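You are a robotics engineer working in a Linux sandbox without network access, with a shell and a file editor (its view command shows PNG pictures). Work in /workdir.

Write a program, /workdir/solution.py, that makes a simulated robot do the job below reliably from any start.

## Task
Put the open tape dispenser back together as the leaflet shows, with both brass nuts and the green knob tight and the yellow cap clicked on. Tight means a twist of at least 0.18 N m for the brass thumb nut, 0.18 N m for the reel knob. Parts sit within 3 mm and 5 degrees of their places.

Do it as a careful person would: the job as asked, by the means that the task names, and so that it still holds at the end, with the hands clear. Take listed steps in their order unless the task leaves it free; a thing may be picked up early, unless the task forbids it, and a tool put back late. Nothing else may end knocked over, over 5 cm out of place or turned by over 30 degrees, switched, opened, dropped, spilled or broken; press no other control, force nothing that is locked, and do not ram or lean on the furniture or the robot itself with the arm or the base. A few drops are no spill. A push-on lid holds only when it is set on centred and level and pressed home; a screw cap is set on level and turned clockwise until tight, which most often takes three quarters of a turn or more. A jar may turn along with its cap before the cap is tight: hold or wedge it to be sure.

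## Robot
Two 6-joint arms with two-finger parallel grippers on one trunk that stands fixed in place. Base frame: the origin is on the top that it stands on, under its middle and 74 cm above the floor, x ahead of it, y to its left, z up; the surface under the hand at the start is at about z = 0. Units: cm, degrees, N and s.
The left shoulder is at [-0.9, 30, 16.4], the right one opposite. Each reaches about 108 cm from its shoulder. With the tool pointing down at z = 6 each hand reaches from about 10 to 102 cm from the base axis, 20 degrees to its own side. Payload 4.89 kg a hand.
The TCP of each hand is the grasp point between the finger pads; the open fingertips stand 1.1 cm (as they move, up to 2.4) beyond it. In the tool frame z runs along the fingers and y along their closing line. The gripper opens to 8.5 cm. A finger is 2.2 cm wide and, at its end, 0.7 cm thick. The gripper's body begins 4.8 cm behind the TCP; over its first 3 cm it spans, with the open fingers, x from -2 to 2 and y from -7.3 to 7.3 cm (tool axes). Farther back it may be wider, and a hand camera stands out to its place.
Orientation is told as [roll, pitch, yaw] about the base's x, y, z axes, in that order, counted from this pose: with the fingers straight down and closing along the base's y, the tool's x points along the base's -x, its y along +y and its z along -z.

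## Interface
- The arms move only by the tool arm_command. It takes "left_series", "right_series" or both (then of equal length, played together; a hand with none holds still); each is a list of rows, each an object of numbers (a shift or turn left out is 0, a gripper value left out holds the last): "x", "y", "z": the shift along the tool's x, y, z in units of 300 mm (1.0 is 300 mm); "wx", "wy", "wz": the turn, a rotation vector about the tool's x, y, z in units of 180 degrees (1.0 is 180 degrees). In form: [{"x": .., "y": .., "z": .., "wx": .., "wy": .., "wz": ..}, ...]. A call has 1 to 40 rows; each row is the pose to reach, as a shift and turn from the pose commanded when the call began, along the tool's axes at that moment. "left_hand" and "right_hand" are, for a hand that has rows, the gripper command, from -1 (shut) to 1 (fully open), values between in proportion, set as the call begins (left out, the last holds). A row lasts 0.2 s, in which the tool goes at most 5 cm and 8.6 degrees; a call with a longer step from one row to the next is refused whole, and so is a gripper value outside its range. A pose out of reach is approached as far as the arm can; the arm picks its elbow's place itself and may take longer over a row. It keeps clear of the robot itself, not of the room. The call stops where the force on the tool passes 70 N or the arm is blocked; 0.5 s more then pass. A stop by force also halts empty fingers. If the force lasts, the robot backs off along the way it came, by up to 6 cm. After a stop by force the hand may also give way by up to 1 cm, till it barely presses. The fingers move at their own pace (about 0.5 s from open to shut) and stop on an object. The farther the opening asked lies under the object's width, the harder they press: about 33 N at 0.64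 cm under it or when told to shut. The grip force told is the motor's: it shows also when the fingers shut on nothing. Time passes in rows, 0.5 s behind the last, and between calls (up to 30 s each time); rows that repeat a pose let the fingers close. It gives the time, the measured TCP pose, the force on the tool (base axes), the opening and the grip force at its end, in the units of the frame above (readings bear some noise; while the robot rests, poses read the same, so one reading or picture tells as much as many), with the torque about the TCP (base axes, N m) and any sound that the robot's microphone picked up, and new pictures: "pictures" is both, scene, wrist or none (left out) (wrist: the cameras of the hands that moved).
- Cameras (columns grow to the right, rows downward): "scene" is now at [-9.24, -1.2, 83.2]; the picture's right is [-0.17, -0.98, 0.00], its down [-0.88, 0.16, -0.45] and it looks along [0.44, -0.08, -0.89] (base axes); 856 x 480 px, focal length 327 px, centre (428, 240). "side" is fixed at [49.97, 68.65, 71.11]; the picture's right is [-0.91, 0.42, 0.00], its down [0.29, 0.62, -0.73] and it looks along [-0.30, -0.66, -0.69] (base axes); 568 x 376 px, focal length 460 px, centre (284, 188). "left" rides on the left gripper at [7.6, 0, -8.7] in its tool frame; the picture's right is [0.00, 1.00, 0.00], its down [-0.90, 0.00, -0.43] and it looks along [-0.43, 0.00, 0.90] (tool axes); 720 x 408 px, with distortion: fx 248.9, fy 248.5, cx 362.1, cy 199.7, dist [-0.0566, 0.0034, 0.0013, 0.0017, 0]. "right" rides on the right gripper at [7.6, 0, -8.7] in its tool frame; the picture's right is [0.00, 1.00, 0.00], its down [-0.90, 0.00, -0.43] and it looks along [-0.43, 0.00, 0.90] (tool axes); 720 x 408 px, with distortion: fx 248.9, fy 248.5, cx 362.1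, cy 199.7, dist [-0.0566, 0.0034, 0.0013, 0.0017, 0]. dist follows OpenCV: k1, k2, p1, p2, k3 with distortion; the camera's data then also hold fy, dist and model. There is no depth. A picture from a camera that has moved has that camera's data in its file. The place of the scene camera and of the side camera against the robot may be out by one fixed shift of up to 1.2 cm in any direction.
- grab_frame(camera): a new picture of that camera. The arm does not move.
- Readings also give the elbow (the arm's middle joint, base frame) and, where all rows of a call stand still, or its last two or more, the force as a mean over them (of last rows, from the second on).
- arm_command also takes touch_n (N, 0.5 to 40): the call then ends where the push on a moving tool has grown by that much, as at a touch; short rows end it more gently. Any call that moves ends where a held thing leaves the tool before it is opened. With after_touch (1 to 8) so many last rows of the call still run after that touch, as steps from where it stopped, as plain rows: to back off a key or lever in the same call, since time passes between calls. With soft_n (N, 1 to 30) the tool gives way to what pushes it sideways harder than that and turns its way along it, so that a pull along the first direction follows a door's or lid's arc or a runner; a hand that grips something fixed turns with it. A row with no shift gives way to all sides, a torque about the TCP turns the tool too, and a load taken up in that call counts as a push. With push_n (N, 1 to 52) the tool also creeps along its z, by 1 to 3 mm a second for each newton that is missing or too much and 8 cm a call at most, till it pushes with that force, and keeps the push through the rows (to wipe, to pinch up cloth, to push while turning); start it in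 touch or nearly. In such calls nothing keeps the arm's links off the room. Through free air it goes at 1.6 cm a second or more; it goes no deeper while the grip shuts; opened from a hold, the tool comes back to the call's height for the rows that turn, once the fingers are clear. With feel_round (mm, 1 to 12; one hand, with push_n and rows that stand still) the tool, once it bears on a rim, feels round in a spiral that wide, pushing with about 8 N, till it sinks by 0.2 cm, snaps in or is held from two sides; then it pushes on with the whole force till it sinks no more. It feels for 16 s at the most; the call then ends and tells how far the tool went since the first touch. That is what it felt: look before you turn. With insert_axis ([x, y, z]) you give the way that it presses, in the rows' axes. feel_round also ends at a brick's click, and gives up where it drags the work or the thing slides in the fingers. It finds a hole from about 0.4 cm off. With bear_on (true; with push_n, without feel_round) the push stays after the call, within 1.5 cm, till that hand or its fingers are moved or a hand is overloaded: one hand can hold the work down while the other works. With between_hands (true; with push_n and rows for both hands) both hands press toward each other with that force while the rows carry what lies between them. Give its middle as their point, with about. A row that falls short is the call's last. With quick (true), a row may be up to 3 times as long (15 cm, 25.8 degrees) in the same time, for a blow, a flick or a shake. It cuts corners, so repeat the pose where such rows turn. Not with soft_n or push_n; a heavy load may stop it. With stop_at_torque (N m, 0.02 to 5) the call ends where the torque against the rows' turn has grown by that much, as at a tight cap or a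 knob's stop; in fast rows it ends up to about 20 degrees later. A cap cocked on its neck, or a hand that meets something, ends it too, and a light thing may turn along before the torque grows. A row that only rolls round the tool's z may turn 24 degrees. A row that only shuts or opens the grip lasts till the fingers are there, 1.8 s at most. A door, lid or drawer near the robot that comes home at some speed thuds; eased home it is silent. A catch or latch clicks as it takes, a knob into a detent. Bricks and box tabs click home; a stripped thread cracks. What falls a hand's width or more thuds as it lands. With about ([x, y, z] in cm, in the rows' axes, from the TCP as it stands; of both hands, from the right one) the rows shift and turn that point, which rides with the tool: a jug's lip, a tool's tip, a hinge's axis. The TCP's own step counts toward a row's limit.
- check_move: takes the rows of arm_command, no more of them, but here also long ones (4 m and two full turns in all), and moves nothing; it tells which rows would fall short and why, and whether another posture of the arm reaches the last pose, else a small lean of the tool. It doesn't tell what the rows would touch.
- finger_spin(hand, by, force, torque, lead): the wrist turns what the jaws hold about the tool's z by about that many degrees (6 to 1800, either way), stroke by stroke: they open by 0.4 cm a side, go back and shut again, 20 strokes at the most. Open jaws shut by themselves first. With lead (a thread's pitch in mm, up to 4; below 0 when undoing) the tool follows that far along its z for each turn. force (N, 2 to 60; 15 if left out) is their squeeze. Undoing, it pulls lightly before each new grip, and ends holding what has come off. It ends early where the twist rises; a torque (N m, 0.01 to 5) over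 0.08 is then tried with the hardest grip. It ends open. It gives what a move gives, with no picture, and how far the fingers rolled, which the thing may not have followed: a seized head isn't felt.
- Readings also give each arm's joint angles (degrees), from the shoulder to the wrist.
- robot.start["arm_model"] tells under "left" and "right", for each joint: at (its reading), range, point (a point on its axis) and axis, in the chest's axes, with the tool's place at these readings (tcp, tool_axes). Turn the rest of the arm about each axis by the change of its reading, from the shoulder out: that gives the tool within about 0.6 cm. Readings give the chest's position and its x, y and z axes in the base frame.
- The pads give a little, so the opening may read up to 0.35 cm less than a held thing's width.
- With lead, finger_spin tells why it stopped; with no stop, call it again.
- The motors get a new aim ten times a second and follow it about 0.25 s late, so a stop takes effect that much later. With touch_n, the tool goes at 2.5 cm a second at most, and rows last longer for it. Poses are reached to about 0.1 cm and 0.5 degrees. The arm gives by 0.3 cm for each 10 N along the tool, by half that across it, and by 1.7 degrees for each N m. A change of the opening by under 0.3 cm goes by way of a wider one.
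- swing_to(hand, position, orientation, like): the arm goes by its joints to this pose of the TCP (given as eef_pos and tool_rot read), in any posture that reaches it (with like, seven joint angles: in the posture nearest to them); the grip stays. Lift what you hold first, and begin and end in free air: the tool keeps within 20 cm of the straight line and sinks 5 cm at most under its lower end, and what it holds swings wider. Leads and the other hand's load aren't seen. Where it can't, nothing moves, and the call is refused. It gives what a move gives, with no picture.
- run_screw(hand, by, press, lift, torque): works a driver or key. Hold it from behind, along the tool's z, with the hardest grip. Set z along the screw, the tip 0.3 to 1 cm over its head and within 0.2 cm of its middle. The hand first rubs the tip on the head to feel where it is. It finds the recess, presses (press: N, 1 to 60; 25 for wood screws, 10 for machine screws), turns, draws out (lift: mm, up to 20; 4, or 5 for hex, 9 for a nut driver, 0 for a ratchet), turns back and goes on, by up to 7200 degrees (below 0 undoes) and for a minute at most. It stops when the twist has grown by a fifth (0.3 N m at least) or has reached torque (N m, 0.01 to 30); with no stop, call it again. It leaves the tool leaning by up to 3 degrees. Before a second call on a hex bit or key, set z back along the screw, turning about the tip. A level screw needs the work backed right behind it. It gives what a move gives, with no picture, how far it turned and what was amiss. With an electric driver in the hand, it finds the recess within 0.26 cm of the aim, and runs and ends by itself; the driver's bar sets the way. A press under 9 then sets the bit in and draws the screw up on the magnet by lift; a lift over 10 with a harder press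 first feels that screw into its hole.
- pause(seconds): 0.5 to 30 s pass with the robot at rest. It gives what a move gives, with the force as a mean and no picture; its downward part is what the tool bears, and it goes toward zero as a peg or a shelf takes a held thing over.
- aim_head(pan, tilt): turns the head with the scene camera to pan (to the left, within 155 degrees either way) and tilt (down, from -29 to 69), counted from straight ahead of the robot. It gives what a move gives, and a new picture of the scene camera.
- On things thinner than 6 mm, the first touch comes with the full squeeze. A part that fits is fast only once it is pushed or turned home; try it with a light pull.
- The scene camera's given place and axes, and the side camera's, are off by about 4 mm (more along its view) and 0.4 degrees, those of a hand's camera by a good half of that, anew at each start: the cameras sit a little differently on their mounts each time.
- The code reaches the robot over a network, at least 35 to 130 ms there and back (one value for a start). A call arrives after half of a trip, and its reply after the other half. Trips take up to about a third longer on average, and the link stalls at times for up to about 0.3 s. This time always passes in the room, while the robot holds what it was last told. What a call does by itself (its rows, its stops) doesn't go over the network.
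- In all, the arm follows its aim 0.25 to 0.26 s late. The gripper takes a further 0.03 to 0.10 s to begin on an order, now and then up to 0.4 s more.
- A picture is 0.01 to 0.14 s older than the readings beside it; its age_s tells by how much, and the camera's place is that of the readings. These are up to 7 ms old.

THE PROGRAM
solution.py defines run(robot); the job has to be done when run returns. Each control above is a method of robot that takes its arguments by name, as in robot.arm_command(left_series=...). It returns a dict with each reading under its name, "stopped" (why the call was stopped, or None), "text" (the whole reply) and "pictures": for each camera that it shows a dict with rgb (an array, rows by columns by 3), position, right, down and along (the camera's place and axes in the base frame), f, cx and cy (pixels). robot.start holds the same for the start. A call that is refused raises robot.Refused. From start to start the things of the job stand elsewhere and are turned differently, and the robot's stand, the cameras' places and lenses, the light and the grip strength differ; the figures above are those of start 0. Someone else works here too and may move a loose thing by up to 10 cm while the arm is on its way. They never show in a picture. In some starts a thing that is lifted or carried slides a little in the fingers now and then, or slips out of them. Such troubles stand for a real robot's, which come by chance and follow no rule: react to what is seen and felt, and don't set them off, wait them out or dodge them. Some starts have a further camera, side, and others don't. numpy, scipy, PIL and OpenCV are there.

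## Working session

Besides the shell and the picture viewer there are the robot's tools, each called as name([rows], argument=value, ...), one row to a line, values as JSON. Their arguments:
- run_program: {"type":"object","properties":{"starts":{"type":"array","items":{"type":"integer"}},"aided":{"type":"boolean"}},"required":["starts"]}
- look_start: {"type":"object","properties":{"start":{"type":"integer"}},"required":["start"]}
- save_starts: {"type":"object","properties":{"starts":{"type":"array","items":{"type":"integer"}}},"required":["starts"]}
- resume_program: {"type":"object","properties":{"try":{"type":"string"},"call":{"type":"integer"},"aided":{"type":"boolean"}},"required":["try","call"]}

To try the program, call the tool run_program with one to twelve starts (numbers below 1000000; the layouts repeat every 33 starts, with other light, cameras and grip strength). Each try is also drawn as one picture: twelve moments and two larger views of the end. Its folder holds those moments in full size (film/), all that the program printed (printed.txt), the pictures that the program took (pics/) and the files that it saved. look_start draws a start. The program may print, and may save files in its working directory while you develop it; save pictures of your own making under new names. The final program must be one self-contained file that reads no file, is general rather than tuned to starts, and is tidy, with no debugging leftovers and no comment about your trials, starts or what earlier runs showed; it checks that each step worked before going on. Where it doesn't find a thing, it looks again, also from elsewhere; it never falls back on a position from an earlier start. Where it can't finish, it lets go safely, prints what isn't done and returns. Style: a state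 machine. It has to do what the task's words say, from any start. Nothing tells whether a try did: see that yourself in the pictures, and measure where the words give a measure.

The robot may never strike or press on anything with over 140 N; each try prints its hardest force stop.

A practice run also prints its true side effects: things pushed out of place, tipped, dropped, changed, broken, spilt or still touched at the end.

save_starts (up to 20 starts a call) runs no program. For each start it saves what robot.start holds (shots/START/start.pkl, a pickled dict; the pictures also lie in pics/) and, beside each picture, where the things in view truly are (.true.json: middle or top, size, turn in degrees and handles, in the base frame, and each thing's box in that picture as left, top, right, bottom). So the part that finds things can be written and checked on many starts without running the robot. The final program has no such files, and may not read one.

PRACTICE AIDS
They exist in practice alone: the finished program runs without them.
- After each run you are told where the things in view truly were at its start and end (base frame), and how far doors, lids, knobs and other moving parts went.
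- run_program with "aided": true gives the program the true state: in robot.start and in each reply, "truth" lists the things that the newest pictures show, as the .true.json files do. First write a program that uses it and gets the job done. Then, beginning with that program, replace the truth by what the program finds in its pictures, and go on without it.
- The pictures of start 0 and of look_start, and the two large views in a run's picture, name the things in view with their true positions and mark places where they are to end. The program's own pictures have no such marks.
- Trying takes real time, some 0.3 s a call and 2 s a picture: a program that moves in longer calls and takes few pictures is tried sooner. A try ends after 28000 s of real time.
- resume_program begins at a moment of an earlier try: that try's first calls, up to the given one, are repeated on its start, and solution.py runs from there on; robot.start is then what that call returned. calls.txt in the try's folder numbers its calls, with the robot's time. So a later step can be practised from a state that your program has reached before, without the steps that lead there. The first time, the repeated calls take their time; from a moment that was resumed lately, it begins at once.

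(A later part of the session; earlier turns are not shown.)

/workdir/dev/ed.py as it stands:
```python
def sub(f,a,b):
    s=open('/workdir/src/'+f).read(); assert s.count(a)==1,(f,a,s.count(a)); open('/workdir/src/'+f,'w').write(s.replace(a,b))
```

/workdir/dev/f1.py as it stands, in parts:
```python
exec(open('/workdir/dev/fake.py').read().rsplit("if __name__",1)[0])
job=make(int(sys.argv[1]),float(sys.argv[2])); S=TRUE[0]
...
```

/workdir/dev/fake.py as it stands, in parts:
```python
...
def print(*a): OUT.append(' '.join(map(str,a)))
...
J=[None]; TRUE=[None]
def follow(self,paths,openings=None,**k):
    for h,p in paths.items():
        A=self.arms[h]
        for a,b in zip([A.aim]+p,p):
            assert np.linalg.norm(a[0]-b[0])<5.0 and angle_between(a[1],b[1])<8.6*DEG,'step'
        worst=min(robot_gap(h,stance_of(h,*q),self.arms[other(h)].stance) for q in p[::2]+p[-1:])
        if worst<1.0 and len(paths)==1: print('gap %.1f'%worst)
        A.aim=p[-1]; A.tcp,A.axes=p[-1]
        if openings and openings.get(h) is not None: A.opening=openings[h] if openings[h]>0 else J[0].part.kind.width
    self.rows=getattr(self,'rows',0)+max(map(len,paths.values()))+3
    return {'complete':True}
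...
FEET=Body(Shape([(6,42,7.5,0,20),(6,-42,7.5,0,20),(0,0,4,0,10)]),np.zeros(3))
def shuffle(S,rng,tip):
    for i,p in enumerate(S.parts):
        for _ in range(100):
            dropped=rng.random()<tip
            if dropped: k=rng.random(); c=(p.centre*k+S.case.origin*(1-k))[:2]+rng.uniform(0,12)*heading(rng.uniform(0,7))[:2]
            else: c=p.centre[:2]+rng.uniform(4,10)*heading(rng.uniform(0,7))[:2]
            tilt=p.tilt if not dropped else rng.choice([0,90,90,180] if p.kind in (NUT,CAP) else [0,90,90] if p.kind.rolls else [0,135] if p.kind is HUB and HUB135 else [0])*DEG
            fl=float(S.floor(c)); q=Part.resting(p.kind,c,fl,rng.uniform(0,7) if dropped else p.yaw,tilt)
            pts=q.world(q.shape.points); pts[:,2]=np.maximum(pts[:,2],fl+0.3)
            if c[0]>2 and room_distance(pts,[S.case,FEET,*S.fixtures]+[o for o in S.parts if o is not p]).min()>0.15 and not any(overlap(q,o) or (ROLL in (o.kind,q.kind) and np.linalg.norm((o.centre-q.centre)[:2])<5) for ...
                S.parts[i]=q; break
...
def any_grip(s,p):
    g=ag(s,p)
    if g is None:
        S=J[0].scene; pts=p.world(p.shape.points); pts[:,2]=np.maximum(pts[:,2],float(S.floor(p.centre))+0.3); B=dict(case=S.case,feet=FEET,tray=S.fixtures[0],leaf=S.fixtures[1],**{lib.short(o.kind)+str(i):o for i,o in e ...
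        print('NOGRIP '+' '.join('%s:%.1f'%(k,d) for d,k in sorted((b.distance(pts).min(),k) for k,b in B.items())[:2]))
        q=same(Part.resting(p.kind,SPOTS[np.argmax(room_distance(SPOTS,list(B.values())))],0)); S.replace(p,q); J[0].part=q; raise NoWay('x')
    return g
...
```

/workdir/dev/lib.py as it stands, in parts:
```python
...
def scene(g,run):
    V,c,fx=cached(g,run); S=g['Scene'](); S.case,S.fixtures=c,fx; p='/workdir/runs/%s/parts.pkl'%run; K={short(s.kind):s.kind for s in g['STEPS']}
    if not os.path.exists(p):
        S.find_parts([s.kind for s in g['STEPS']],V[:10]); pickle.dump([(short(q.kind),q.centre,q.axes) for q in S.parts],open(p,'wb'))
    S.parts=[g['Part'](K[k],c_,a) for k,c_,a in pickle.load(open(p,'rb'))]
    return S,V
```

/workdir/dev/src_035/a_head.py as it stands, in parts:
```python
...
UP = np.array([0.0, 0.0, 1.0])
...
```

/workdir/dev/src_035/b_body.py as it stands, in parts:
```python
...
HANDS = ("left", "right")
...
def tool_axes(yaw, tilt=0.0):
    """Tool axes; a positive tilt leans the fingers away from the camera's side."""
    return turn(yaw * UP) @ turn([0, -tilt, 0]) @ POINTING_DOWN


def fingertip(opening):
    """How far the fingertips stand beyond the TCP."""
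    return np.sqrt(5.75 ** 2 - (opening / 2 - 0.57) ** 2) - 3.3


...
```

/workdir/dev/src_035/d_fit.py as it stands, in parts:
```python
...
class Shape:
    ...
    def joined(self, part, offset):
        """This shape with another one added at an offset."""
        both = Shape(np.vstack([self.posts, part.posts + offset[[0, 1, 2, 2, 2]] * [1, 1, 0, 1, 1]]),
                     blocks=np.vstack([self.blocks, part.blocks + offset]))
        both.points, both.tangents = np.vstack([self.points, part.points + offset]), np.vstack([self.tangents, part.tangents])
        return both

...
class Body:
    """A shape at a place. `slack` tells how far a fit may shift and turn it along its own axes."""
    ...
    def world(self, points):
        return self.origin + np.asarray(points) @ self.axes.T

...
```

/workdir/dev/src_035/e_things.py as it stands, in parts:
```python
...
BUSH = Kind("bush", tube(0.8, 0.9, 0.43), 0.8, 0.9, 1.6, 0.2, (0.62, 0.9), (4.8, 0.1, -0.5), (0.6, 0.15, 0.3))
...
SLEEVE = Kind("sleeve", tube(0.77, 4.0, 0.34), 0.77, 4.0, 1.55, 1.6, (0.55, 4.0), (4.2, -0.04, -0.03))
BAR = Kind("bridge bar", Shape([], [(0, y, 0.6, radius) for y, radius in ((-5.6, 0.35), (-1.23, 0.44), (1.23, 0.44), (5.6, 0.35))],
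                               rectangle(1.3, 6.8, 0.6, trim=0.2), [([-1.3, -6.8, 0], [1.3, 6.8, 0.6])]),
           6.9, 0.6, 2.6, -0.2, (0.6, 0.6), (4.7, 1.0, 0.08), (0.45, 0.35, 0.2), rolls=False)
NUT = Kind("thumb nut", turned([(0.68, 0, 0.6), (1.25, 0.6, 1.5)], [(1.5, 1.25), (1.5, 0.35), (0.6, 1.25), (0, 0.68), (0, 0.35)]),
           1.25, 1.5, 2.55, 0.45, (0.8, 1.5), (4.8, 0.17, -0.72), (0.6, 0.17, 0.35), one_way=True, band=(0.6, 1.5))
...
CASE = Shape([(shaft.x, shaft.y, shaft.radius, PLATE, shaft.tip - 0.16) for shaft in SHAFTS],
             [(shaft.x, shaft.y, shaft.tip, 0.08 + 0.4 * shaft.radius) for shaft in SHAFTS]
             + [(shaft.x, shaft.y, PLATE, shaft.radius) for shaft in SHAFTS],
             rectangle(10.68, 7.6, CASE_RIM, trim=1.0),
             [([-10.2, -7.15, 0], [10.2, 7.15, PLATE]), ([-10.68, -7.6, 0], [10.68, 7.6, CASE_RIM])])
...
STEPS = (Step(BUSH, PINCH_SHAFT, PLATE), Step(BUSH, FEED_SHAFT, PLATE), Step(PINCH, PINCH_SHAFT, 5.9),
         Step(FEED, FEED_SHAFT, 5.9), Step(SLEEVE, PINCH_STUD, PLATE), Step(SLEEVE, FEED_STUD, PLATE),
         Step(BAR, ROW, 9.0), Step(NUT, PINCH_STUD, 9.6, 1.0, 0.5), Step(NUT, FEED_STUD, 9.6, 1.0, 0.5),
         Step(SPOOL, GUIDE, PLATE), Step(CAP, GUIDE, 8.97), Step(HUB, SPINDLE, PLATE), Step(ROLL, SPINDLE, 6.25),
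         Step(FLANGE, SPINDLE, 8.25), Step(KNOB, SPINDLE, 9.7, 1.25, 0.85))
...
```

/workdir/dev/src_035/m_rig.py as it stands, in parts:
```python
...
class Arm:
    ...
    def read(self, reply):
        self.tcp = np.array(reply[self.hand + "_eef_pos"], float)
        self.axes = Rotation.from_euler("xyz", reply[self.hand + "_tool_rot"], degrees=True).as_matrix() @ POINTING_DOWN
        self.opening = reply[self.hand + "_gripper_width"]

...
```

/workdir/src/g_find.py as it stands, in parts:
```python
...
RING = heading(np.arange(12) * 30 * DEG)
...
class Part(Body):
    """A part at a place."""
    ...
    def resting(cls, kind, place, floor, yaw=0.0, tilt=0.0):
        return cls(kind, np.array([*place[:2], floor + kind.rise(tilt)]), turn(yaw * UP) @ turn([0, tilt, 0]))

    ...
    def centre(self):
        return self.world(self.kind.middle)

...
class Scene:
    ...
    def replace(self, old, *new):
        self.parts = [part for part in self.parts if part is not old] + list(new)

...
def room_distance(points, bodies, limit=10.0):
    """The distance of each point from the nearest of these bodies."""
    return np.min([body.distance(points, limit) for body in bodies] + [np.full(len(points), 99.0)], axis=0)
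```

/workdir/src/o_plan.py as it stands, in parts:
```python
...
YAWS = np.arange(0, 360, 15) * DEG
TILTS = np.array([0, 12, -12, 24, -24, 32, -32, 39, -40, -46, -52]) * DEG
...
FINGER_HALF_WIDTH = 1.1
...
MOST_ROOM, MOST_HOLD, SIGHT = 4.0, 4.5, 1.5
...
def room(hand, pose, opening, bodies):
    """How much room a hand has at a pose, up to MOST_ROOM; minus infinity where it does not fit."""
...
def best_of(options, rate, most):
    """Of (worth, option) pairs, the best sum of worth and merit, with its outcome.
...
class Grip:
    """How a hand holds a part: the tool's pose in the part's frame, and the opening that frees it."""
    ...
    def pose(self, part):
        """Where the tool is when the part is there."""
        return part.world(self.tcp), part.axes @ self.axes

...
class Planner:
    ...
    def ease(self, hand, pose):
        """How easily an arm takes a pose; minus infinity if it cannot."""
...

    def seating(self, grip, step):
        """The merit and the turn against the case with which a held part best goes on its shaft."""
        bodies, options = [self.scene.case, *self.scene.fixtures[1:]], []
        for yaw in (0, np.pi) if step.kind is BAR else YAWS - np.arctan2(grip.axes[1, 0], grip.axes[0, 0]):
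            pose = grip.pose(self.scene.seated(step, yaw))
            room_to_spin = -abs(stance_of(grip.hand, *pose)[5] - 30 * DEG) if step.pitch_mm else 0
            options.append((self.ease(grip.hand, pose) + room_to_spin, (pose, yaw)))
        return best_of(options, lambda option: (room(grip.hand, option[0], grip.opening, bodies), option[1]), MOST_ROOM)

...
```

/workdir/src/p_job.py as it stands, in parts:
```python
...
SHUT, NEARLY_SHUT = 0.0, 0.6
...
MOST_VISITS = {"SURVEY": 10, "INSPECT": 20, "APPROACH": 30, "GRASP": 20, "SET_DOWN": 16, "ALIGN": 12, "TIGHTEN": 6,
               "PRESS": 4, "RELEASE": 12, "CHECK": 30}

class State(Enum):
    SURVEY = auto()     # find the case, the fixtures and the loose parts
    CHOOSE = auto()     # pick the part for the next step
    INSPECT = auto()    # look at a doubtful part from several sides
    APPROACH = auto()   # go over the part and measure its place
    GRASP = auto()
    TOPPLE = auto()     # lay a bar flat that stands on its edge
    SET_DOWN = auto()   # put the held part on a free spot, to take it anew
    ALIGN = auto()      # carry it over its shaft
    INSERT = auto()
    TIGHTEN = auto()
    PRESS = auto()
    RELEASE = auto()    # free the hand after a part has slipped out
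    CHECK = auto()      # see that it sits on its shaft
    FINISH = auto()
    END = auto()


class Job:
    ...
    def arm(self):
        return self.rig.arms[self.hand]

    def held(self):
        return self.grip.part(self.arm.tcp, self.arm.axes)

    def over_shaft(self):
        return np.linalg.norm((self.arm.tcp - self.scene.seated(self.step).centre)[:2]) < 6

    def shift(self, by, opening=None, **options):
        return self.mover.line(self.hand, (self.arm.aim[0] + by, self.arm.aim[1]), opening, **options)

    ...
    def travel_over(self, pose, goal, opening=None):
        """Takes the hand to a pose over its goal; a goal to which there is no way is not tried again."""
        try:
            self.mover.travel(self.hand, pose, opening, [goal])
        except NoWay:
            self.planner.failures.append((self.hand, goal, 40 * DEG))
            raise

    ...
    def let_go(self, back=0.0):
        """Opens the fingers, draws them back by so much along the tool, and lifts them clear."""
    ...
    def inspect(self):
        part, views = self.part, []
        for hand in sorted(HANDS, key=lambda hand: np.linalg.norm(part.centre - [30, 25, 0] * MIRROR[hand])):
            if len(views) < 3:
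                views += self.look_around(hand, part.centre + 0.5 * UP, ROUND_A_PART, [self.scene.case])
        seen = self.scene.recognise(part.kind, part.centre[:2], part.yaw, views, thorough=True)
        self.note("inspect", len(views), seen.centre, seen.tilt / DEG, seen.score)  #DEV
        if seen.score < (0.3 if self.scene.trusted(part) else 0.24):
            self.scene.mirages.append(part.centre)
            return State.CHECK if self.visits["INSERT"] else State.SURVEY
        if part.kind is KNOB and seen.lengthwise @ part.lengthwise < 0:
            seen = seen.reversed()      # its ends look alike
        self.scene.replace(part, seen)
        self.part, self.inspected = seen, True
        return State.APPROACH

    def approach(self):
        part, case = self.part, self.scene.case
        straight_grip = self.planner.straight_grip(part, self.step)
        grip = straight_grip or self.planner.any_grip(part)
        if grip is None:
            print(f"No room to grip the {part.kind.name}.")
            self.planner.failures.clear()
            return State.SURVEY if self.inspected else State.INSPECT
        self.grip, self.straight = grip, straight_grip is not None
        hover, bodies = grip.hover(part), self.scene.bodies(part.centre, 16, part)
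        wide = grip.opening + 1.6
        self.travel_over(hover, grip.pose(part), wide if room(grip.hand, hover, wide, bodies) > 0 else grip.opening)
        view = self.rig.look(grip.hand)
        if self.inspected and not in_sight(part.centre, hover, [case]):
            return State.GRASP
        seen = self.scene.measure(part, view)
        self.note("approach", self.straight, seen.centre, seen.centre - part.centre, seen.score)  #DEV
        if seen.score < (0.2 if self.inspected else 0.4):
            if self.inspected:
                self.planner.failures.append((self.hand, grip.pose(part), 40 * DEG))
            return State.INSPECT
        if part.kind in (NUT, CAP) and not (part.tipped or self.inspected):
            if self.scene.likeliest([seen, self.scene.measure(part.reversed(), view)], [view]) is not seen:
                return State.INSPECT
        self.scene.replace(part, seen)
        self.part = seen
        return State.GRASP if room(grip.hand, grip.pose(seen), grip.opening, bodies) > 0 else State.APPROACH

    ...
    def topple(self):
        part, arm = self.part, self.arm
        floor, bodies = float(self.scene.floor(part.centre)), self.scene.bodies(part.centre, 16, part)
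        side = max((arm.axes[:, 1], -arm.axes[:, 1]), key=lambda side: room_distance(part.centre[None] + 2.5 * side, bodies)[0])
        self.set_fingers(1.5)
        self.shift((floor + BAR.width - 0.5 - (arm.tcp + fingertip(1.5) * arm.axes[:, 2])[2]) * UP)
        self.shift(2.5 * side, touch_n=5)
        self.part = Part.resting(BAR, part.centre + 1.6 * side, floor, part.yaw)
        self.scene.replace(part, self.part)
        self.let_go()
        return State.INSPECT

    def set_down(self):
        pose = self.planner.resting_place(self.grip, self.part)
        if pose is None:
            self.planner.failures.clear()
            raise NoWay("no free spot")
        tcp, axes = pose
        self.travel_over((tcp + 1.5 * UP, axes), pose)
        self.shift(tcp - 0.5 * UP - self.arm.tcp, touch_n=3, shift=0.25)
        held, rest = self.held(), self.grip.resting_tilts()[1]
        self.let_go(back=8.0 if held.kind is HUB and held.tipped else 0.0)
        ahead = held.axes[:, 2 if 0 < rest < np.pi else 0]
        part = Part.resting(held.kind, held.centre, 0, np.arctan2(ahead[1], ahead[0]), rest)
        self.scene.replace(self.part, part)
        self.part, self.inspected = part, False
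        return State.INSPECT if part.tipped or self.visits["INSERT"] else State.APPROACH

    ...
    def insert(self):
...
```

```bash
cd /workdir && python - <<'EOF'
import sys; sys.path.insert(0,'dev')
from ed import sub
sub('o_plan.py','''    def seating(self, grip, step):
''','''    def dragging(self, part):
        """How shut fingertips can be set on top of a part (None if they cannot), and its way into freer room."""
        bodies, options = self.scene.bodies(part.centre, 16, part), []
        points, floor = part.world(part.shape.points), float(self.scene.floor(part.centre))
        top = np.array([*part.centre[:2], points[:, 2].max()])
        way = max(3.5 * RING, key=lambda way: sum(
            np.log(max(room_distance(points * [1, 1, 0] + share * way + (floor + height) * UP, bodies).min(), 0.001))
            for share, height in itertools.product((0.15, 0.4, 0.7, 1), (0.5, 3))))
        for hand, yaw, tilt in itertools.product(HANDS, YAWS, TILTS):
            axes = tool_axes(yaw, tilt)
            tcp = top - fingertip(0) * axes[:, 2] + np.sign(round(axes[2, 0], 3)) * FINGER_HALF_WIDTH * axes[:, 0]
            options.append((self.ease(hand, (tcp, axes)) - 2 * abs(tilt), Grip(hand, part, (tcp, axes), 0)))

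        def rate(grip):
            tcp, axes = grip.pose(part)
            return min(room(grip.hand, (tcp + share * way, axes), 0, bodies) for share in (0, 0.5, 1)), grip
        return best_of(options, rate, MOST_ROOM)[1], way

    def seating(self, grip, step):
''')
sub('p_job.py','''    SET_DOWN = auto() ''','''    DRAG = auto()       # draw a part out of a corner in which it cannot be gripped
    SET_DOWN = auto() ''')
sub('p_job.py','''            self.planner.failures.clear()
            return State.SURVEY if self.inspected else State.INSPECT
''','''            self.planner.failures.clear()
            return State.DRAG if self.inspected else State.INSPECT
''')
sub('p_job.py','''        self.part = Part.resting(BAR, part.centre + 1.6 * side, floor, part.yaw)
        self.scene.replace(part, self.part)
        self.let_go()
        return State.INSPECT
''','''        self.update_part(Part.resting(BAR, part.centre + 1.6 * side, floor, part.yaw))
        self.let_go()
        return State.INSPECT

    def drag(self):
        part = self.part
        grip, way = self.planner.dragging(part)
        if grip is None:
            return State.SURVEY
        self.grip, (tcp, axes) = grip, grip.pose(part)
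        self.travel_over((tcp + 1.5 * UP, axes), (tcp, axes), SHUT)
        self.shift(tcp - 0.6 * UP - self.arm.tcp, touch_n=3, shift=0.15)
        self.shift(way, push_n=5, shift=0.25)
        self.update_part(Part(part.kind, part.centre + 0.6 * way, part.axes))
        self.let_go()
        return State.INSPECT
''')
sub('p_job.py','''    def over_shaft(self):
''','''    def update_part(self, part):
        self.scene.replace(self.part, part)
        self.part = part

    def over_shaft(self):
''')
sub('p_job.py','''        self.scene.replace(part, seen)
        self.part, self.inspected = seen, True
''','''        self.update_part(seen)
        self.inspected = True
''')
sub('p_job.py','''        self.scene.replace(part, seen)
        self.part = seen
''','''        self.update_part(seen)
''')
sub('p_job.py','''        part = Part.resting(held.kind, held.centre, 0, np.arctan2(ahead[1], ahead[0]), rest)
        self.scene.replace(self.part, part)
        self.part, self.inspected = part, False
        return State.INSPECT if part.tipped or''','''        self.update_part(Part.resting(held.kind, held.centre, 0, np.arctan2(ahead[1], ahead[0]), rest))
        self.inspected = False
        return State.INSPECT if self.part.tipped or''')
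sub('p_job.py','"PRESS": 4, ','"PRESS": 4, "DRAG": 5, ')
s=open('dev/fake.py').read()
s=s.replace("    if g is None:\n        S=J[0]","    if g is None and J[0].inspected and J[0].visits['DRAG']<3 and s.dragging(p)[0]: print('dragged')\n    elif g is None and J[0].inspected:\n        S=J[0]")
s=s.replace("room_distance(pts,[S.case,FEET,","room_distance(pts,[Body(BUILT[[s.kind for s in STEPS].index(p.kind)+(p.kind in (BUSH,SLEEVE,NUT))],S.case.origin,S.case.axes),FEET,")
s=s.replace("def shuffle(","BUILT=[CASE]\nfor st in STEPS: BUILT.append(BUILT[-1].joined(st.kind.shape,np.array([st.shaft.x,st.shaft.y,st.seat])))\ndef shuffle(")
s=s.replace("if worst<1.0 and","if -9<worst<1.0 and")
open('dev/fake.py','w').write(s)
EOF
time timeout 575 python dev/fake.py 100 124 1 > /tmp/f1.txt 2>&1; cut -c1-150 /tmp/f1.txt
```

```text
100: 1x Trouble in set_down, with 8 steps @(SET_DOWN, (nut, [33.6, 38.0, 2.0], 90), r)
100: 1x Giving up: inspect was tried too o@(GRASP, (nut, [36.7, 16.6, 6.2], 90), l)
100: 1x Not done: thumb nut on the feed-si@(FINISH, (nut, [36.7, 16.6, 6.2], 90), l)
101: 1x dragged@((hub, [60.4, -24.1, 2.6], 135), r)
101: 1x No room to grip the reel hub.@((hub, [60.4, -24.1, 2.6], 135), r)
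101: 1x Giving up: inspect was tried too o@(GRASP, (hub, [60.4, -26.2, 2.6], 135), r)
101: 1x Not done: reel hub on the spindle;@(FINISH, (hub, [60.4, -26.2, 2.6], 135), r)
102: 1x dragged@((hub, [39.0, -1.0, 7.6], 135), l)
102: 1x No room to grip the reel hub.@((hub, [39.0, -1.0, 7.6], 135), l)
102: 1x Giving up: inspect was tried too o@(GRASP, (hub, [41.1, -1.0, 7.6], 135), r)
102: 1x Not done: reel hub on the spindle;@(FINISH, (hub, [41.1, -1.0, 7.6], 135), r)
104: 1x dragged@((hub, [43.3, 0.2, 2.6], 135), r)
104: 1x No room to grip the reel hub.@((hub, [43.3, 0.2, 2.6], 135), r)
104: 1x Giving up: inspect was tried too o@(GRASP, (hub, [42.2, 2.0, 2.6], 135), r)
104: 1x Not done: reel hub on the spindle;@(FINISH, (hub, [42.2, 2.0, 2.6], 135), r)
real	9m35.011s
user	0m0.303s
sys	0m0.063s
```

```bash
cd /workdir; ps aux | grep python | head; ls; ls src dev | head -100; wc -l src/*
```

```text
agent     3842  0.0  0.0   4320  2660 ?        S    14:38   0:00 grep python
__pycache__
dev
log.txt
pics
runs
shots
solution.py
src
start0
truthlib.py
dev:
T10.py
base.py
build.sh
c1.py
c2.py
c3.py
c4.py
c5.py
c6.py
c7.py
c8.py
c9.py
cover.py
ed.py
f1.py
fake.py
final.sh
g1.py
g10.py
g2.py
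g3.py
g4.py
g5.py
g6.py
g7.py
g8.py
g9.py
h1.py
h2.py
h3.py
k1.py
k2.py
k3.py
lib.py
margins.py
mont.py
moved.py
moves.py
n1.py
n2.py
n3.py
n4.py
n5.py
n6.py
n7.py
n8.py
n9.py
names.py
p1.py
p2.py
p3.py
p4.py
p5.py
p6.py
p7.py
p8.py
q1.py
r1.py
r2.py
r3.py
r4.py
r5.py
r6.py
r7.py
r8.py
rec.py
resume.py
show.sh
slides.py
src_026
src_029
src_032
src_035
sum.py
t1.py
t10.py
t11.py
t12.py
t13.py
t14.py
t15.py
t16.py
t2.py
t3.py
t4.py
t5.py
t6.py
t7.py
t8.py
t9.py
tight.py
u.py
u1.py
u2.py
u3.py
u4.py
util.py
v.py
x.py
   39 src/a_head.py
  119 src/b_body.py
   97 src/c_view.py
  201 src/d_fit.py
  118 src/e_things.py
   51 src/f_plan.py
  294 src/g_find.py
  100 src/m_rig.py
  128 src/n_motion.py
  200 src/o_plan.py
  441 src/p_job.py
 1788 total
```

```bash
cd /workdir; cat src/p_job.py
```

```text
# ---------------------------------------------------------------- the job

SURVEY = [(28, 14, 28, -93, -11), (34, 17, 32, -42, -22), (47, 25, 33, 15, -12), (38, 58, 27, 88, -16), (38, 38, 27, 150, -14)]
ROUND_THE_CASE = [(-165, -15), (-75, 20), (15, -15), (95, 10)]
ROUND_A_PART = [(-120, -25), (-30, 10), (60, -25), (150, 10)]
UNSEEN = Body(Shape(blocks=[([63, -150, 0], [90, 150, 150]), ([54, -35, 0], [63, 40, 26])]), np.zeros(3))
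SHUT, NEARLY_SHUT = 0.0, 0.6
TWISTS = (0.28, 0.24, 0.2)      # each is tight; the greatest that the fingers can give is used
MOST_VISITS = {"SURVEY": 10, "INSPECT": 20, "APPROACH": 30, "GRASP": 20, "SET_DOWN": 16, "ALIGN": 12, "TIGHTEN": 6,
               "PRESS": 4, "DRAG": 5, "RELEASE": 12, "CHECK": 30}


class State(Enum):
    SURVEY = auto()     # find the case, the fixtures and the loose parts
    CHOOSE = auto()     # pick the part for the next step
    INSPECT = auto()    # look at a doubtful part from several sides
    APPROACH = auto()   # go over the part and measure its place
    GRASP = auto()
    TOPPLE = auto()     # lay a bar flat that stands on its edge
    DRAG = auto()       # draw a part out of a corner in which it cannot be gripped
    SET_DOWN = auto()   # put the held part on a free spot, to take it anew
    ALIGN = auto()      # carry it over its shaft
    INSERT = auto()
    TIGHTEN = auto()
    PRESS = auto()
    RELEASE = auto()    # free the hand after a part has slipped out
    CHECK = auto()      # see that it sits on its shaft
    FINISH = auto()
    END = auto()


class Job:
    """The state machine. Each state is the method of its name, and returns the next state."""

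    def __init__(self, robot):
        self.rig = Rig(robot)
        self.mover = Mover(self.rig, [UNSEEN])
        self.scene = Scene()
        self.planner = Planner(self.scene)
        self.steps = list(STEPS)
        self.visits = Counter()
        self.part = self.grip = None
        self.holding = self.straight = self.inspected = self.placed = self.tight = False
        self.yaw = 0.0

    def run(self):
        state = State.SURVEY
        while state is not State.END:
            self.visits[state.name] += 1
            if self.visits[state.name] > MOST_VISITS.get(state.name, np.inf):
                print(f"Giving up: {state.name.lower()} was tried too often.")
                state = State.FINISH
            self.note(state)  #DEV
            try:
                state = getattr(self, state.name.lower())()
            except (Dropped, NoWay, self.rig.robot.Refused) as trouble:
                print(f"Trouble in {state.name.lower()}, with {len(self.steps)} steps to go: {trouble}")
                state = self.way_out(state, trouble)
        print("Not done: " + "; ".join(map(str, self.steps)) if self.steps else "The dispenser is put together.")

    def way_out(self, state, trouble):
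        """The state that follows one that was broken off."""
        if state is State.FINISH:
            return State.END
        if isinstance(trouble, Dropped) and self.grip:
            return State.RELEASE
        return State.SET_DOWN if self.holding else State.CHOOSE if self.scene.case else State.SURVEY

    # ------------------------------------------------------------ small moves and measures

    @property
    def step(self):
        return self.steps[0]

    @property
    def hand(self):
        return self.grip.hand

    @property
    def arm(self):
        return self.rig.arms[self.hand]

    def held(self):
        return self.grip.part(self.arm.tcp, self.arm.axes)

    def update_part(self, part):
        self.scene.replace(self.part, part)
        self.part = part

    def over_shaft(self):
        return np.linalg.norm((self.arm.tcp - self.scene.seated(self.step).centre)[:2]) < 6

    def shift(self, by, opening=None, **options):
        return self.mover.line(self.hand, (self.arm.aim[0] + by, self.arm.aim[1]), opening, **options)

    def set_fingers(self, opening):
        return self.shift(0 * UP, opening, settle=3)

    def reach(self, tcp, **options):
        """Takes the TCP to a place nearby, making up for what the arm falls short."""
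        reply = self.shift(tcp - self.arm.tcp, settle=1, **options)
        for _ in range(2):
            miss = tcp - self.arm.tcp
            if not reply["complete"] or (np.hypot(*miss[:2]) < 0.06 and abs(miss[2]) < 0.12):
                break
            reply = self.shift(miss, settle=1, **options)
        return reply["complete"]

    def travel_over(self, pose, goal, opening=None):
        """Takes the hand to a pose over its goal; a goal to which there is no way is not tried again."""
        try:
            self.mover.travel(self.hand, pose, opening, [goal])
        except NoWay:
            self.planner.failures.append((self.hand, goal, 40 * DEG))
            raise

    def take_up(self):
        self.holding, self.placed = True, False
        self.mover.load[self.hand] = covering_balls(self.held(), self.arm.tcp, self.arm.axes)

    def let_go(self, back=0.0):
        """Opens the fingers, draws them back by so much along the tool, and lifts them clear."""
        self.holding = False
        self.mover.load[self.hand] = np.zeros((0, 4))
        self.set_fingers(self.grip.opening)
        if back:
            self.shift(-back * self.arm.axes[:, 2], shift=1.5)
        self.shift(max(TALLEST_THING + 4.5 - self.arm.tcp[2], 0) * UP, settle=2)

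    def look_around(self, hand, target, sides, past=(), distance=19):
        """Views of a target past these bodies, from these sides (yaw and tilt in degrees, as for the left hand)."""
        views = []
        for yaw, tilt in sides:
            poses = eye_poses(target, distance, yaw * DEG * MIRROR[hand][1], tilt * DEG)
            views.append(self.mover.peek(hand, (pose for pose in poses if in_sight(target, pose, past)), NEARLY_SHUT))
        return [view for view in views if view]

    def refit_case(self, views, others=()):
        """Corrects the case's place by close views; false if the case is not about there."""
        case = self.scene.case
        before = case.origin, case.axes
        snap(case, views, level_shifts(0.6, 0.1), others)
        adjust([case], views, others=others)
        self.note("case", case.origin - before[0], angle_between(case.axes, before[1]) / DEG, likeness(case, views, others))  #DEV
        if likeness(case, views, others) > 0.33:
            return True
        case.origin, case.axes = before
        return False

    def refit_grip(self, view, slack):
        """Corrects the grip by where a view shows the part between the fingers; slack is in tool axes."""
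        arm, part = self.arm, self.held()
        fingers = Body(Shape(blocks=gripper_boxes(arm.opening)[:-3]), arm.tcp, arm.axes)
        to_part = np.abs(part.axes.T @ arm.axes)
        part.slack = np.concatenate([to_part @ slack[:3], to_part @ slack[3:]])
        views = [view.unmasked()]
        adjust([part], views, (5, 3, 2, 1.5, 1.5), [fingers])
        self.note("grip", (part.centre - self.held().centre) @ arm.axes, part.tilt / DEG, likeness(part, views, [fingers]))  #DEV
        self.grip = Grip(self.hand, part, (arm.tcp, arm.axes), self.grip.opening)

    def spin(self, by, torque, axes):
        """Turns a nut or knob on, brings the open fingers back round it, and returns what the robot reported."""
        step, arm = self.step, self.arm
        reply = self.rig.call("finger_spin", hand=self.hand, by=by, force=15, torque=torque, lead=step.pitch_mm)
        arm.resync()
        height = self.grip.pose(self.scene.seated(step, 0, step.seat + 0.2))[0][2]
        back = stance_of(self.hand, np.array([*arm.tcp[:2], height]), axes)
        self.mover.play(self.hand, sweep(arm.stance, back, self.hand), self.grip.opening, settle=1)
        return reply["text"]

    def comes_off(self):
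        """Grips a nut or knob and pulls lightly; true if it comes up its shaft."""
        self.shift(-0.2 * UP)
        self.set_fingers(SHUT)
        return self.arm.opening > self.grip.kind.width - 0.4 and self.shift(UP, touch_n=3, shift=0.1)["complete"]

    # ------------------------------------------------------------ the states

    def survey(self):
        scene, views = self.scene, []
        first = scene.case is None
        if first:
            self.rig.call("aim_head", pan=0, tilt=60)
            self.mover.draw_in()
        wander = (self.visits["SURVEY"] - 1) * 2.4
        for hand, (x, y, z, yaw, tilt) in itertools.product(HANDS, SURVEY):
            place = np.array([x, y, z]) + min(wander, 5) * heading(wander + x)
            yaw += min(10 * wander, 30) * np.sin(wander)
            poses = [(each * MIRROR[hand], tool_axes(yaw * DEG * MIRROR[hand][1], tilt * DEG)) for each in (place, np.array([x, y, z]))]
            views.append(self.mover.peek(hand, poses, NEARLY_SHUT))
        views = [view for view in views if view]
        case = find_case(CASE if first else scene.case.shape, views)
        fixtures = find_fixtures(views, case)
        self.mover.solids = [case, *fixtures]
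        if first:
            for hand in HANDS[::-1]:
                close = self.look_around(hand, case.origin + 7 * UP, ROUND_THE_CASE)
                self.rig.arms[hand].mount[:] = 0
                adjust([case], close, (12, 8, 5, 3, 2, 1.5, 1.5), calibrate=[hand] if close else [])
            for fixture in fixtures[:2]:
                adjust([fixture], views, others=[case])
        self.note("survey case", case.origin, likeness(case, views))  #DEV
        if likeness(case, views) < 0.35:
            return State.SURVEY
        scene.case, scene.fixtures = case, fixtures
        scene.find_parts([step.kind for step in self.steps], views)
        return State.CHOOSE

    def choose(self):
        if not self.steps:
            return State.FINISH
        parts = [part for part in self.scene.parts if part.kind is self.step.kind]
        if self.placed or not parts:
            return State.CHECK if self.visits["GRASP"] else State.SURVEY
        self.part = max(parts, key=lambda part: part.score - part.tipped)
        self.inspected = False
        return State.INSPECT if self.part.tipped or self.part.score < 0.42 or self.visits["GRASP"] else State.APPROACH

    def inspect(self):
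        part, views = self.part, []
        for hand in sorted(HANDS, key=lambda hand: np.linalg.norm(part.centre - [30, 25, 0] * MIRROR[hand])):
            if len(views) < 3:
                views += self.look_around(hand, part.centre + 0.5 * UP, ROUND_A_PART, [self.scene.case])
        seen = self.scene.recognise(part.kind, part.centre[:2], part.yaw, views, thorough=True)
        self.note("inspect", len(views), seen.centre, seen.tilt / DEG, seen.score)  #DEV
        if seen.score < (0.3 if self.scene.trusted(part) else 0.24):
            self.scene.mirages.append(part.centre)
            return State.CHECK if self.visits["INSERT"] else State.SURVEY
        if part.kind is KNOB and seen.lengthwise @ part.lengthwise < 0:
            seen = seen.reversed()      # its ends look alike
        self.update_part(seen)
        self.inspected = True
        return State.APPROACH

    def approach(self):
        part, case = self.part, self.scene.case
        straight_grip = self.planner.straight_grip(part, self.step)
        grip = straight_grip or self.planner.any_grip(part)
        if grip is None:
            print(f"No room to grip the {part.kind.name}.")
            self.planner.failures.clear()
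            return State.DRAG if self.inspected else State.INSPECT
        self.grip, self.straight = grip, straight_grip is not None
        hover, bodies = grip.hover(part), self.scene.bodies(part.centre, 16, part)
        wide = grip.opening + 1.6
        self.travel_over(hover, grip.pose(part), wide if room(grip.hand, hover, wide, bodies) > 0 else grip.opening)
        view = self.rig.look(grip.hand)
        if self.inspected and not in_sight(part.centre, hover, [case]):
            return State.GRASP
        seen = self.scene.measure(part, view)
        self.note("approach", self.straight, seen.centre, seen.centre - part.centre, seen.score)  #DEV
        if seen.score < (0.2 if self.inspected else 0.4):
            if self.inspected:
                self.planner.failures.append((self.hand, grip.pose(part), 40 * DEG))
            return State.INSPECT
        if part.kind in (NUT, CAP) and not (part.tipped or self.inspected):
            if self.scene.likeliest([seen, self.scene.measure(part.reversed(), view)], [view]) is not seen:
                return State.INSPECT
        self.update_part(seen)
        return State.GRASP if room(grip.hand, grip.pose(seen), grip.opening, bodies) > 0 else State.APPROACH

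    def grasp(self):
        part, arm = self.part, self.arm
        tcp, axes = self.grip.pose(part)
        above = max(part.centre[2] + part.kind.height / 2 + 0.6 - (tcp[2] - 2.4), 1.0)
        self.shift(tcp + above * UP - arm.tcp, self.grip.opening, settle=1)
        if self.reach(tcp, touch_n=5) or abs(arm.tcp[2] - tcp[2]) < 0.2:
            self.set_fingers(SHUT)
            if part.kind is BAR and abs(arm.opening - BAR.height) < 0.3:
                return State.TOPPLE
            width = part.kind.height if self.grip.endwise else part.handle[0]
            if -0.4 - 0.7 * (part.kind is SPOOL and part.tipped) < arm.opening - width < 0.3:
                closing = arm.axes[:, 1]
                skew = 0.0 if self.grip.endwise else np.arcsin(closing @ part.lengthwise)
                squared = turn(unit(np.cross(closing, part.lengthwise)) * skew)
                held = Part(part.kind, part.centre + closing * ((arm.tcp - tcp) @ closing), squared @ part.axes)
                self.grip = Grip(self.hand, held, (arm.tcp, arm.axes), self.grip.opening)
                self.refit_grip(self.rig.look(self.hand), np.array([0.1, 0, 0, 0, 0, 0]))
                self.take_up()
                if self.step.pitch_mm and np.linalg.norm((part.centre - self.scene.seated(self.step).centre)[:2]) < 0.5:
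                    return State.TIGHTEN
                return State.ALIGN if self.straight else State.SET_DOWN
        self.planner.failures.append((self.hand, (tcp, axes), 14 * DEG))
        self.let_go()
        return State.INSPECT

    def topple(self):
        part, arm = self.part, self.arm
        floor, bodies = float(self.scene.floor(part.centre)), self.scene.bodies(part.centre, 16, part)
        side = max((arm.axes[:, 1], -arm.axes[:, 1]), key=lambda side: room_distance(part.centre[None] + 2.5 * side, bodies)[0])
        self.set_fingers(1.5)
        self.shift((floor + BAR.width - 0.5 - (arm.tcp + fingertip(1.5) * arm.axes[:, 2])[2]) * UP)
        self.shift(2.5 * side, touch_n=5)
        self.update_part(Part.resting(BAR, part.centre + 1.6 * side, floor, part.yaw))
        self.let_go()
        return State.INSPECT

    def drag(self):
        part = self.part
        grip, way = self.planner.dragging(part)
        if grip is None:
            return State.SURVEY
        self.grip, (tcp, axes) = grip, grip.pose(part)
        self.travel_over((tcp + 1.5 * UP, axes), (tcp, axes), SHUT)
        self.shift(tcp - 0.6 * UP - self.arm.tcp, touch_n=3, shift=0.15)
        self.shift(way, push_n=5, shift=0.25)
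        self.update_part(Part(part.kind, part.centre + 0.6 * way, part.axes))
        self.let_go()
        return State.INSPECT

    def set_down(self):
        pose = self.planner.resting_place(self.grip, self.part)
        if pose is None:
            self.planner.failures.clear()
            raise NoWay("no free spot")
        tcp, axes = pose
        self.travel_over((tcp + 1.5 * UP, axes), pose)
        self.shift(tcp - 0.5 * UP - self.arm.tcp, touch_n=3, shift=0.25)
        held, rest = self.held(), self.grip.resting_tilts()[1]
        self.let_go(back=8.0 if held.kind is HUB and held.tipped else 0.0)
        ahead = held.axes[:, 2 if 0 < rest < np.pi else 0]
        self.update_part(Part.resting(held.kind, held.centre, 0, np.arctan2(ahead[1], ahead[0]), rest))
        self.inspected = False
        return State.INSPECT if self.part.tipped or self.visits["INSERT"] else State.APPROACH

    def align(self):
        step = self.step
        merit, self.yaw = self.planner.seating(self.grip, step)
        if merit == -np.inf:
            return State.SET_DOWN
        over, seated = (self.grip.pose(self.scene.seated(step, self.yaw, foot)) for foot in (max(step.shaft.tip + 2, 12.6), step.seat))
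        self.travel_over(over, seated)
        if self.arm.opening < step.kind.width - 0.5:
            raise Dropped("the fingers are empty")
        view = self.rig.look(self.hand)
        self.refit_grip(view, np.array([0.02, 0, 0.3, 0, 0.0, 0]))
        if not self.refit_case([view], [self.held()]):
            views = self.look_around(other(self.hand), self.scene.case.origin + 5 * UP, ROUND_THE_CASE, distance=30)
            moved = find_case(self.scene.case.shape, views)
            self.scene.case.origin, self.scene.case.axes = moved.origin, moved.axes
            return State.ALIGN
        return State.INSERT

    def foot(self):
        """The height of the held part's foot."""
        return self.held().centre[2] - self.step.kind.height / 2

    def insert(self):
        step, tip = self.step, self.step.shaft.tip
        target = self.scene.seated(step, self.yaw, tip + 0.35)
        if step.kind is BAR:
            self.mover.line(self.hand, (self.arm.aim[0], self.grip.pose(target)[1]), settle=1)
        self.reach(self.arm.tcp + target.centre - self.held().centre, touch_n=5)
        self.note("engage", self.scene.case.local(self.held().centre) - [step.shaft.x, step.shaft.y, 0])  #DEV
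        goal = step.seat + step.thread
        self.shift((goal - 0.3 - self.foot()) * UP, touch_n=4 if step.kind is CAP else 6, settle=1)
        if self.foot() > goal + 0.25:
            self.rig.follow({self.hand: [self.arm.aim] * 2}, push_n=10, feel_round=4)
        self.note("inserted", self.foot(), goal)  #DEV
        if self.foot() > goal + 0.3:
            self.shift(max(tip + 1 - self.foot(), 0) * UP)
            return State.ALIGN if self.visits["INSERT"] % 2 else State.SET_DOWN
        self.placed = True
        if step.pitch_mm:
            return State.TIGHTEN
        self.let_go()
        return State.CHECK

    def tighten(self):
        arm = self.arm
        self.holding, axes = False, arm.aim[1]
        for _ in range(4):
            if "stopped:" in self.spin(1080, TWISTS[-1], axes):
                break
        self.tight = any("rose to the torque" in self.spin(90, torque, axes) for torque in TWISTS)
        if not self.tight and self.comes_off():
            print(f"The {self.step.kind.name} does not take the thread; it is turned over.")
            self.grip = Grip(self.hand, self.held().reversed(), (arm.tcp, arm.axes), self.grip.opening)
            self.take_up()
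            return State.SET_DOWN
        self.let_go()
        return State.CHECK

    def press(self):
        axes = self.grip.pose(self.scene.seated(self.step, self.yaw))[1]
        top = self.scene.seated(self.step).origin + (CAP.height + fingertip(SHUT)) * UP
        self.mover.travel(self.hand, (top + 2.5 * UP, axes), SHUT, [(top, axes)])
        self.reach(top + 1.2 * UP)
        self.shift(-1.7 * UP, touch_n=15, shift=0.2)
        self.rig.cap_clicked |= self.arm.tcp[2] < top[2] + 0.1
        self.let_go()
        return State.CHECK

    def release(self):
        self.let_go()
        return State.CHECK if self.over_shaft() else State.SURVEY

    def check(self):
        step, scene = self.step, self.scene
        seat = scene.seated(step)
        views = [self.rig.look(self.hand)] if self.over_shaft() else []
        for more in ([], ROUND_THE_CASE):
            views += self.look_around(self.hand, seat.centre, more)
            if views:
                self.refit_case(views, [seat])
                part = scene.on_shaft(step, views)
                self.note("check", len(views), part.origin[2], step.seat, part.score)  #DEV
                seated = part.score > 0.35 and part.origin[2] < step.seat + 0.25
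                if seated:
                    break
        self.placed = bool(views) and part.score > 0.35
        if not self.placed:
            return State.SURVEY
        scene.replace(self.part, *[part] * (not seated))
        self.part = part
        if step.kind is CAP and not self.rig.cap_clicked:
            return State.PRESS
        if not seated or (step.pitch_mm and not self.tight):
            return State.APPROACH
        scene.add_to_case(self.steps.pop(0))
        self.visits.clear()
        self.planner.failures.clear()
        self.placed = self.tight = False
        return State.CHOOSE

    def finish(self):
        if self.holding:
            with contextlib.suppress(NoWay, Dropped):
                self.set_down()
        if self.holding:
            with contextlib.suppress(Dropped):
                self.shift(-self.arm.tcp[2] * UP, touch_n=3)
            self.let_go()
        self.mover.draw_in()
        return State.END


def run(robot):
    Job(robot).run()
```

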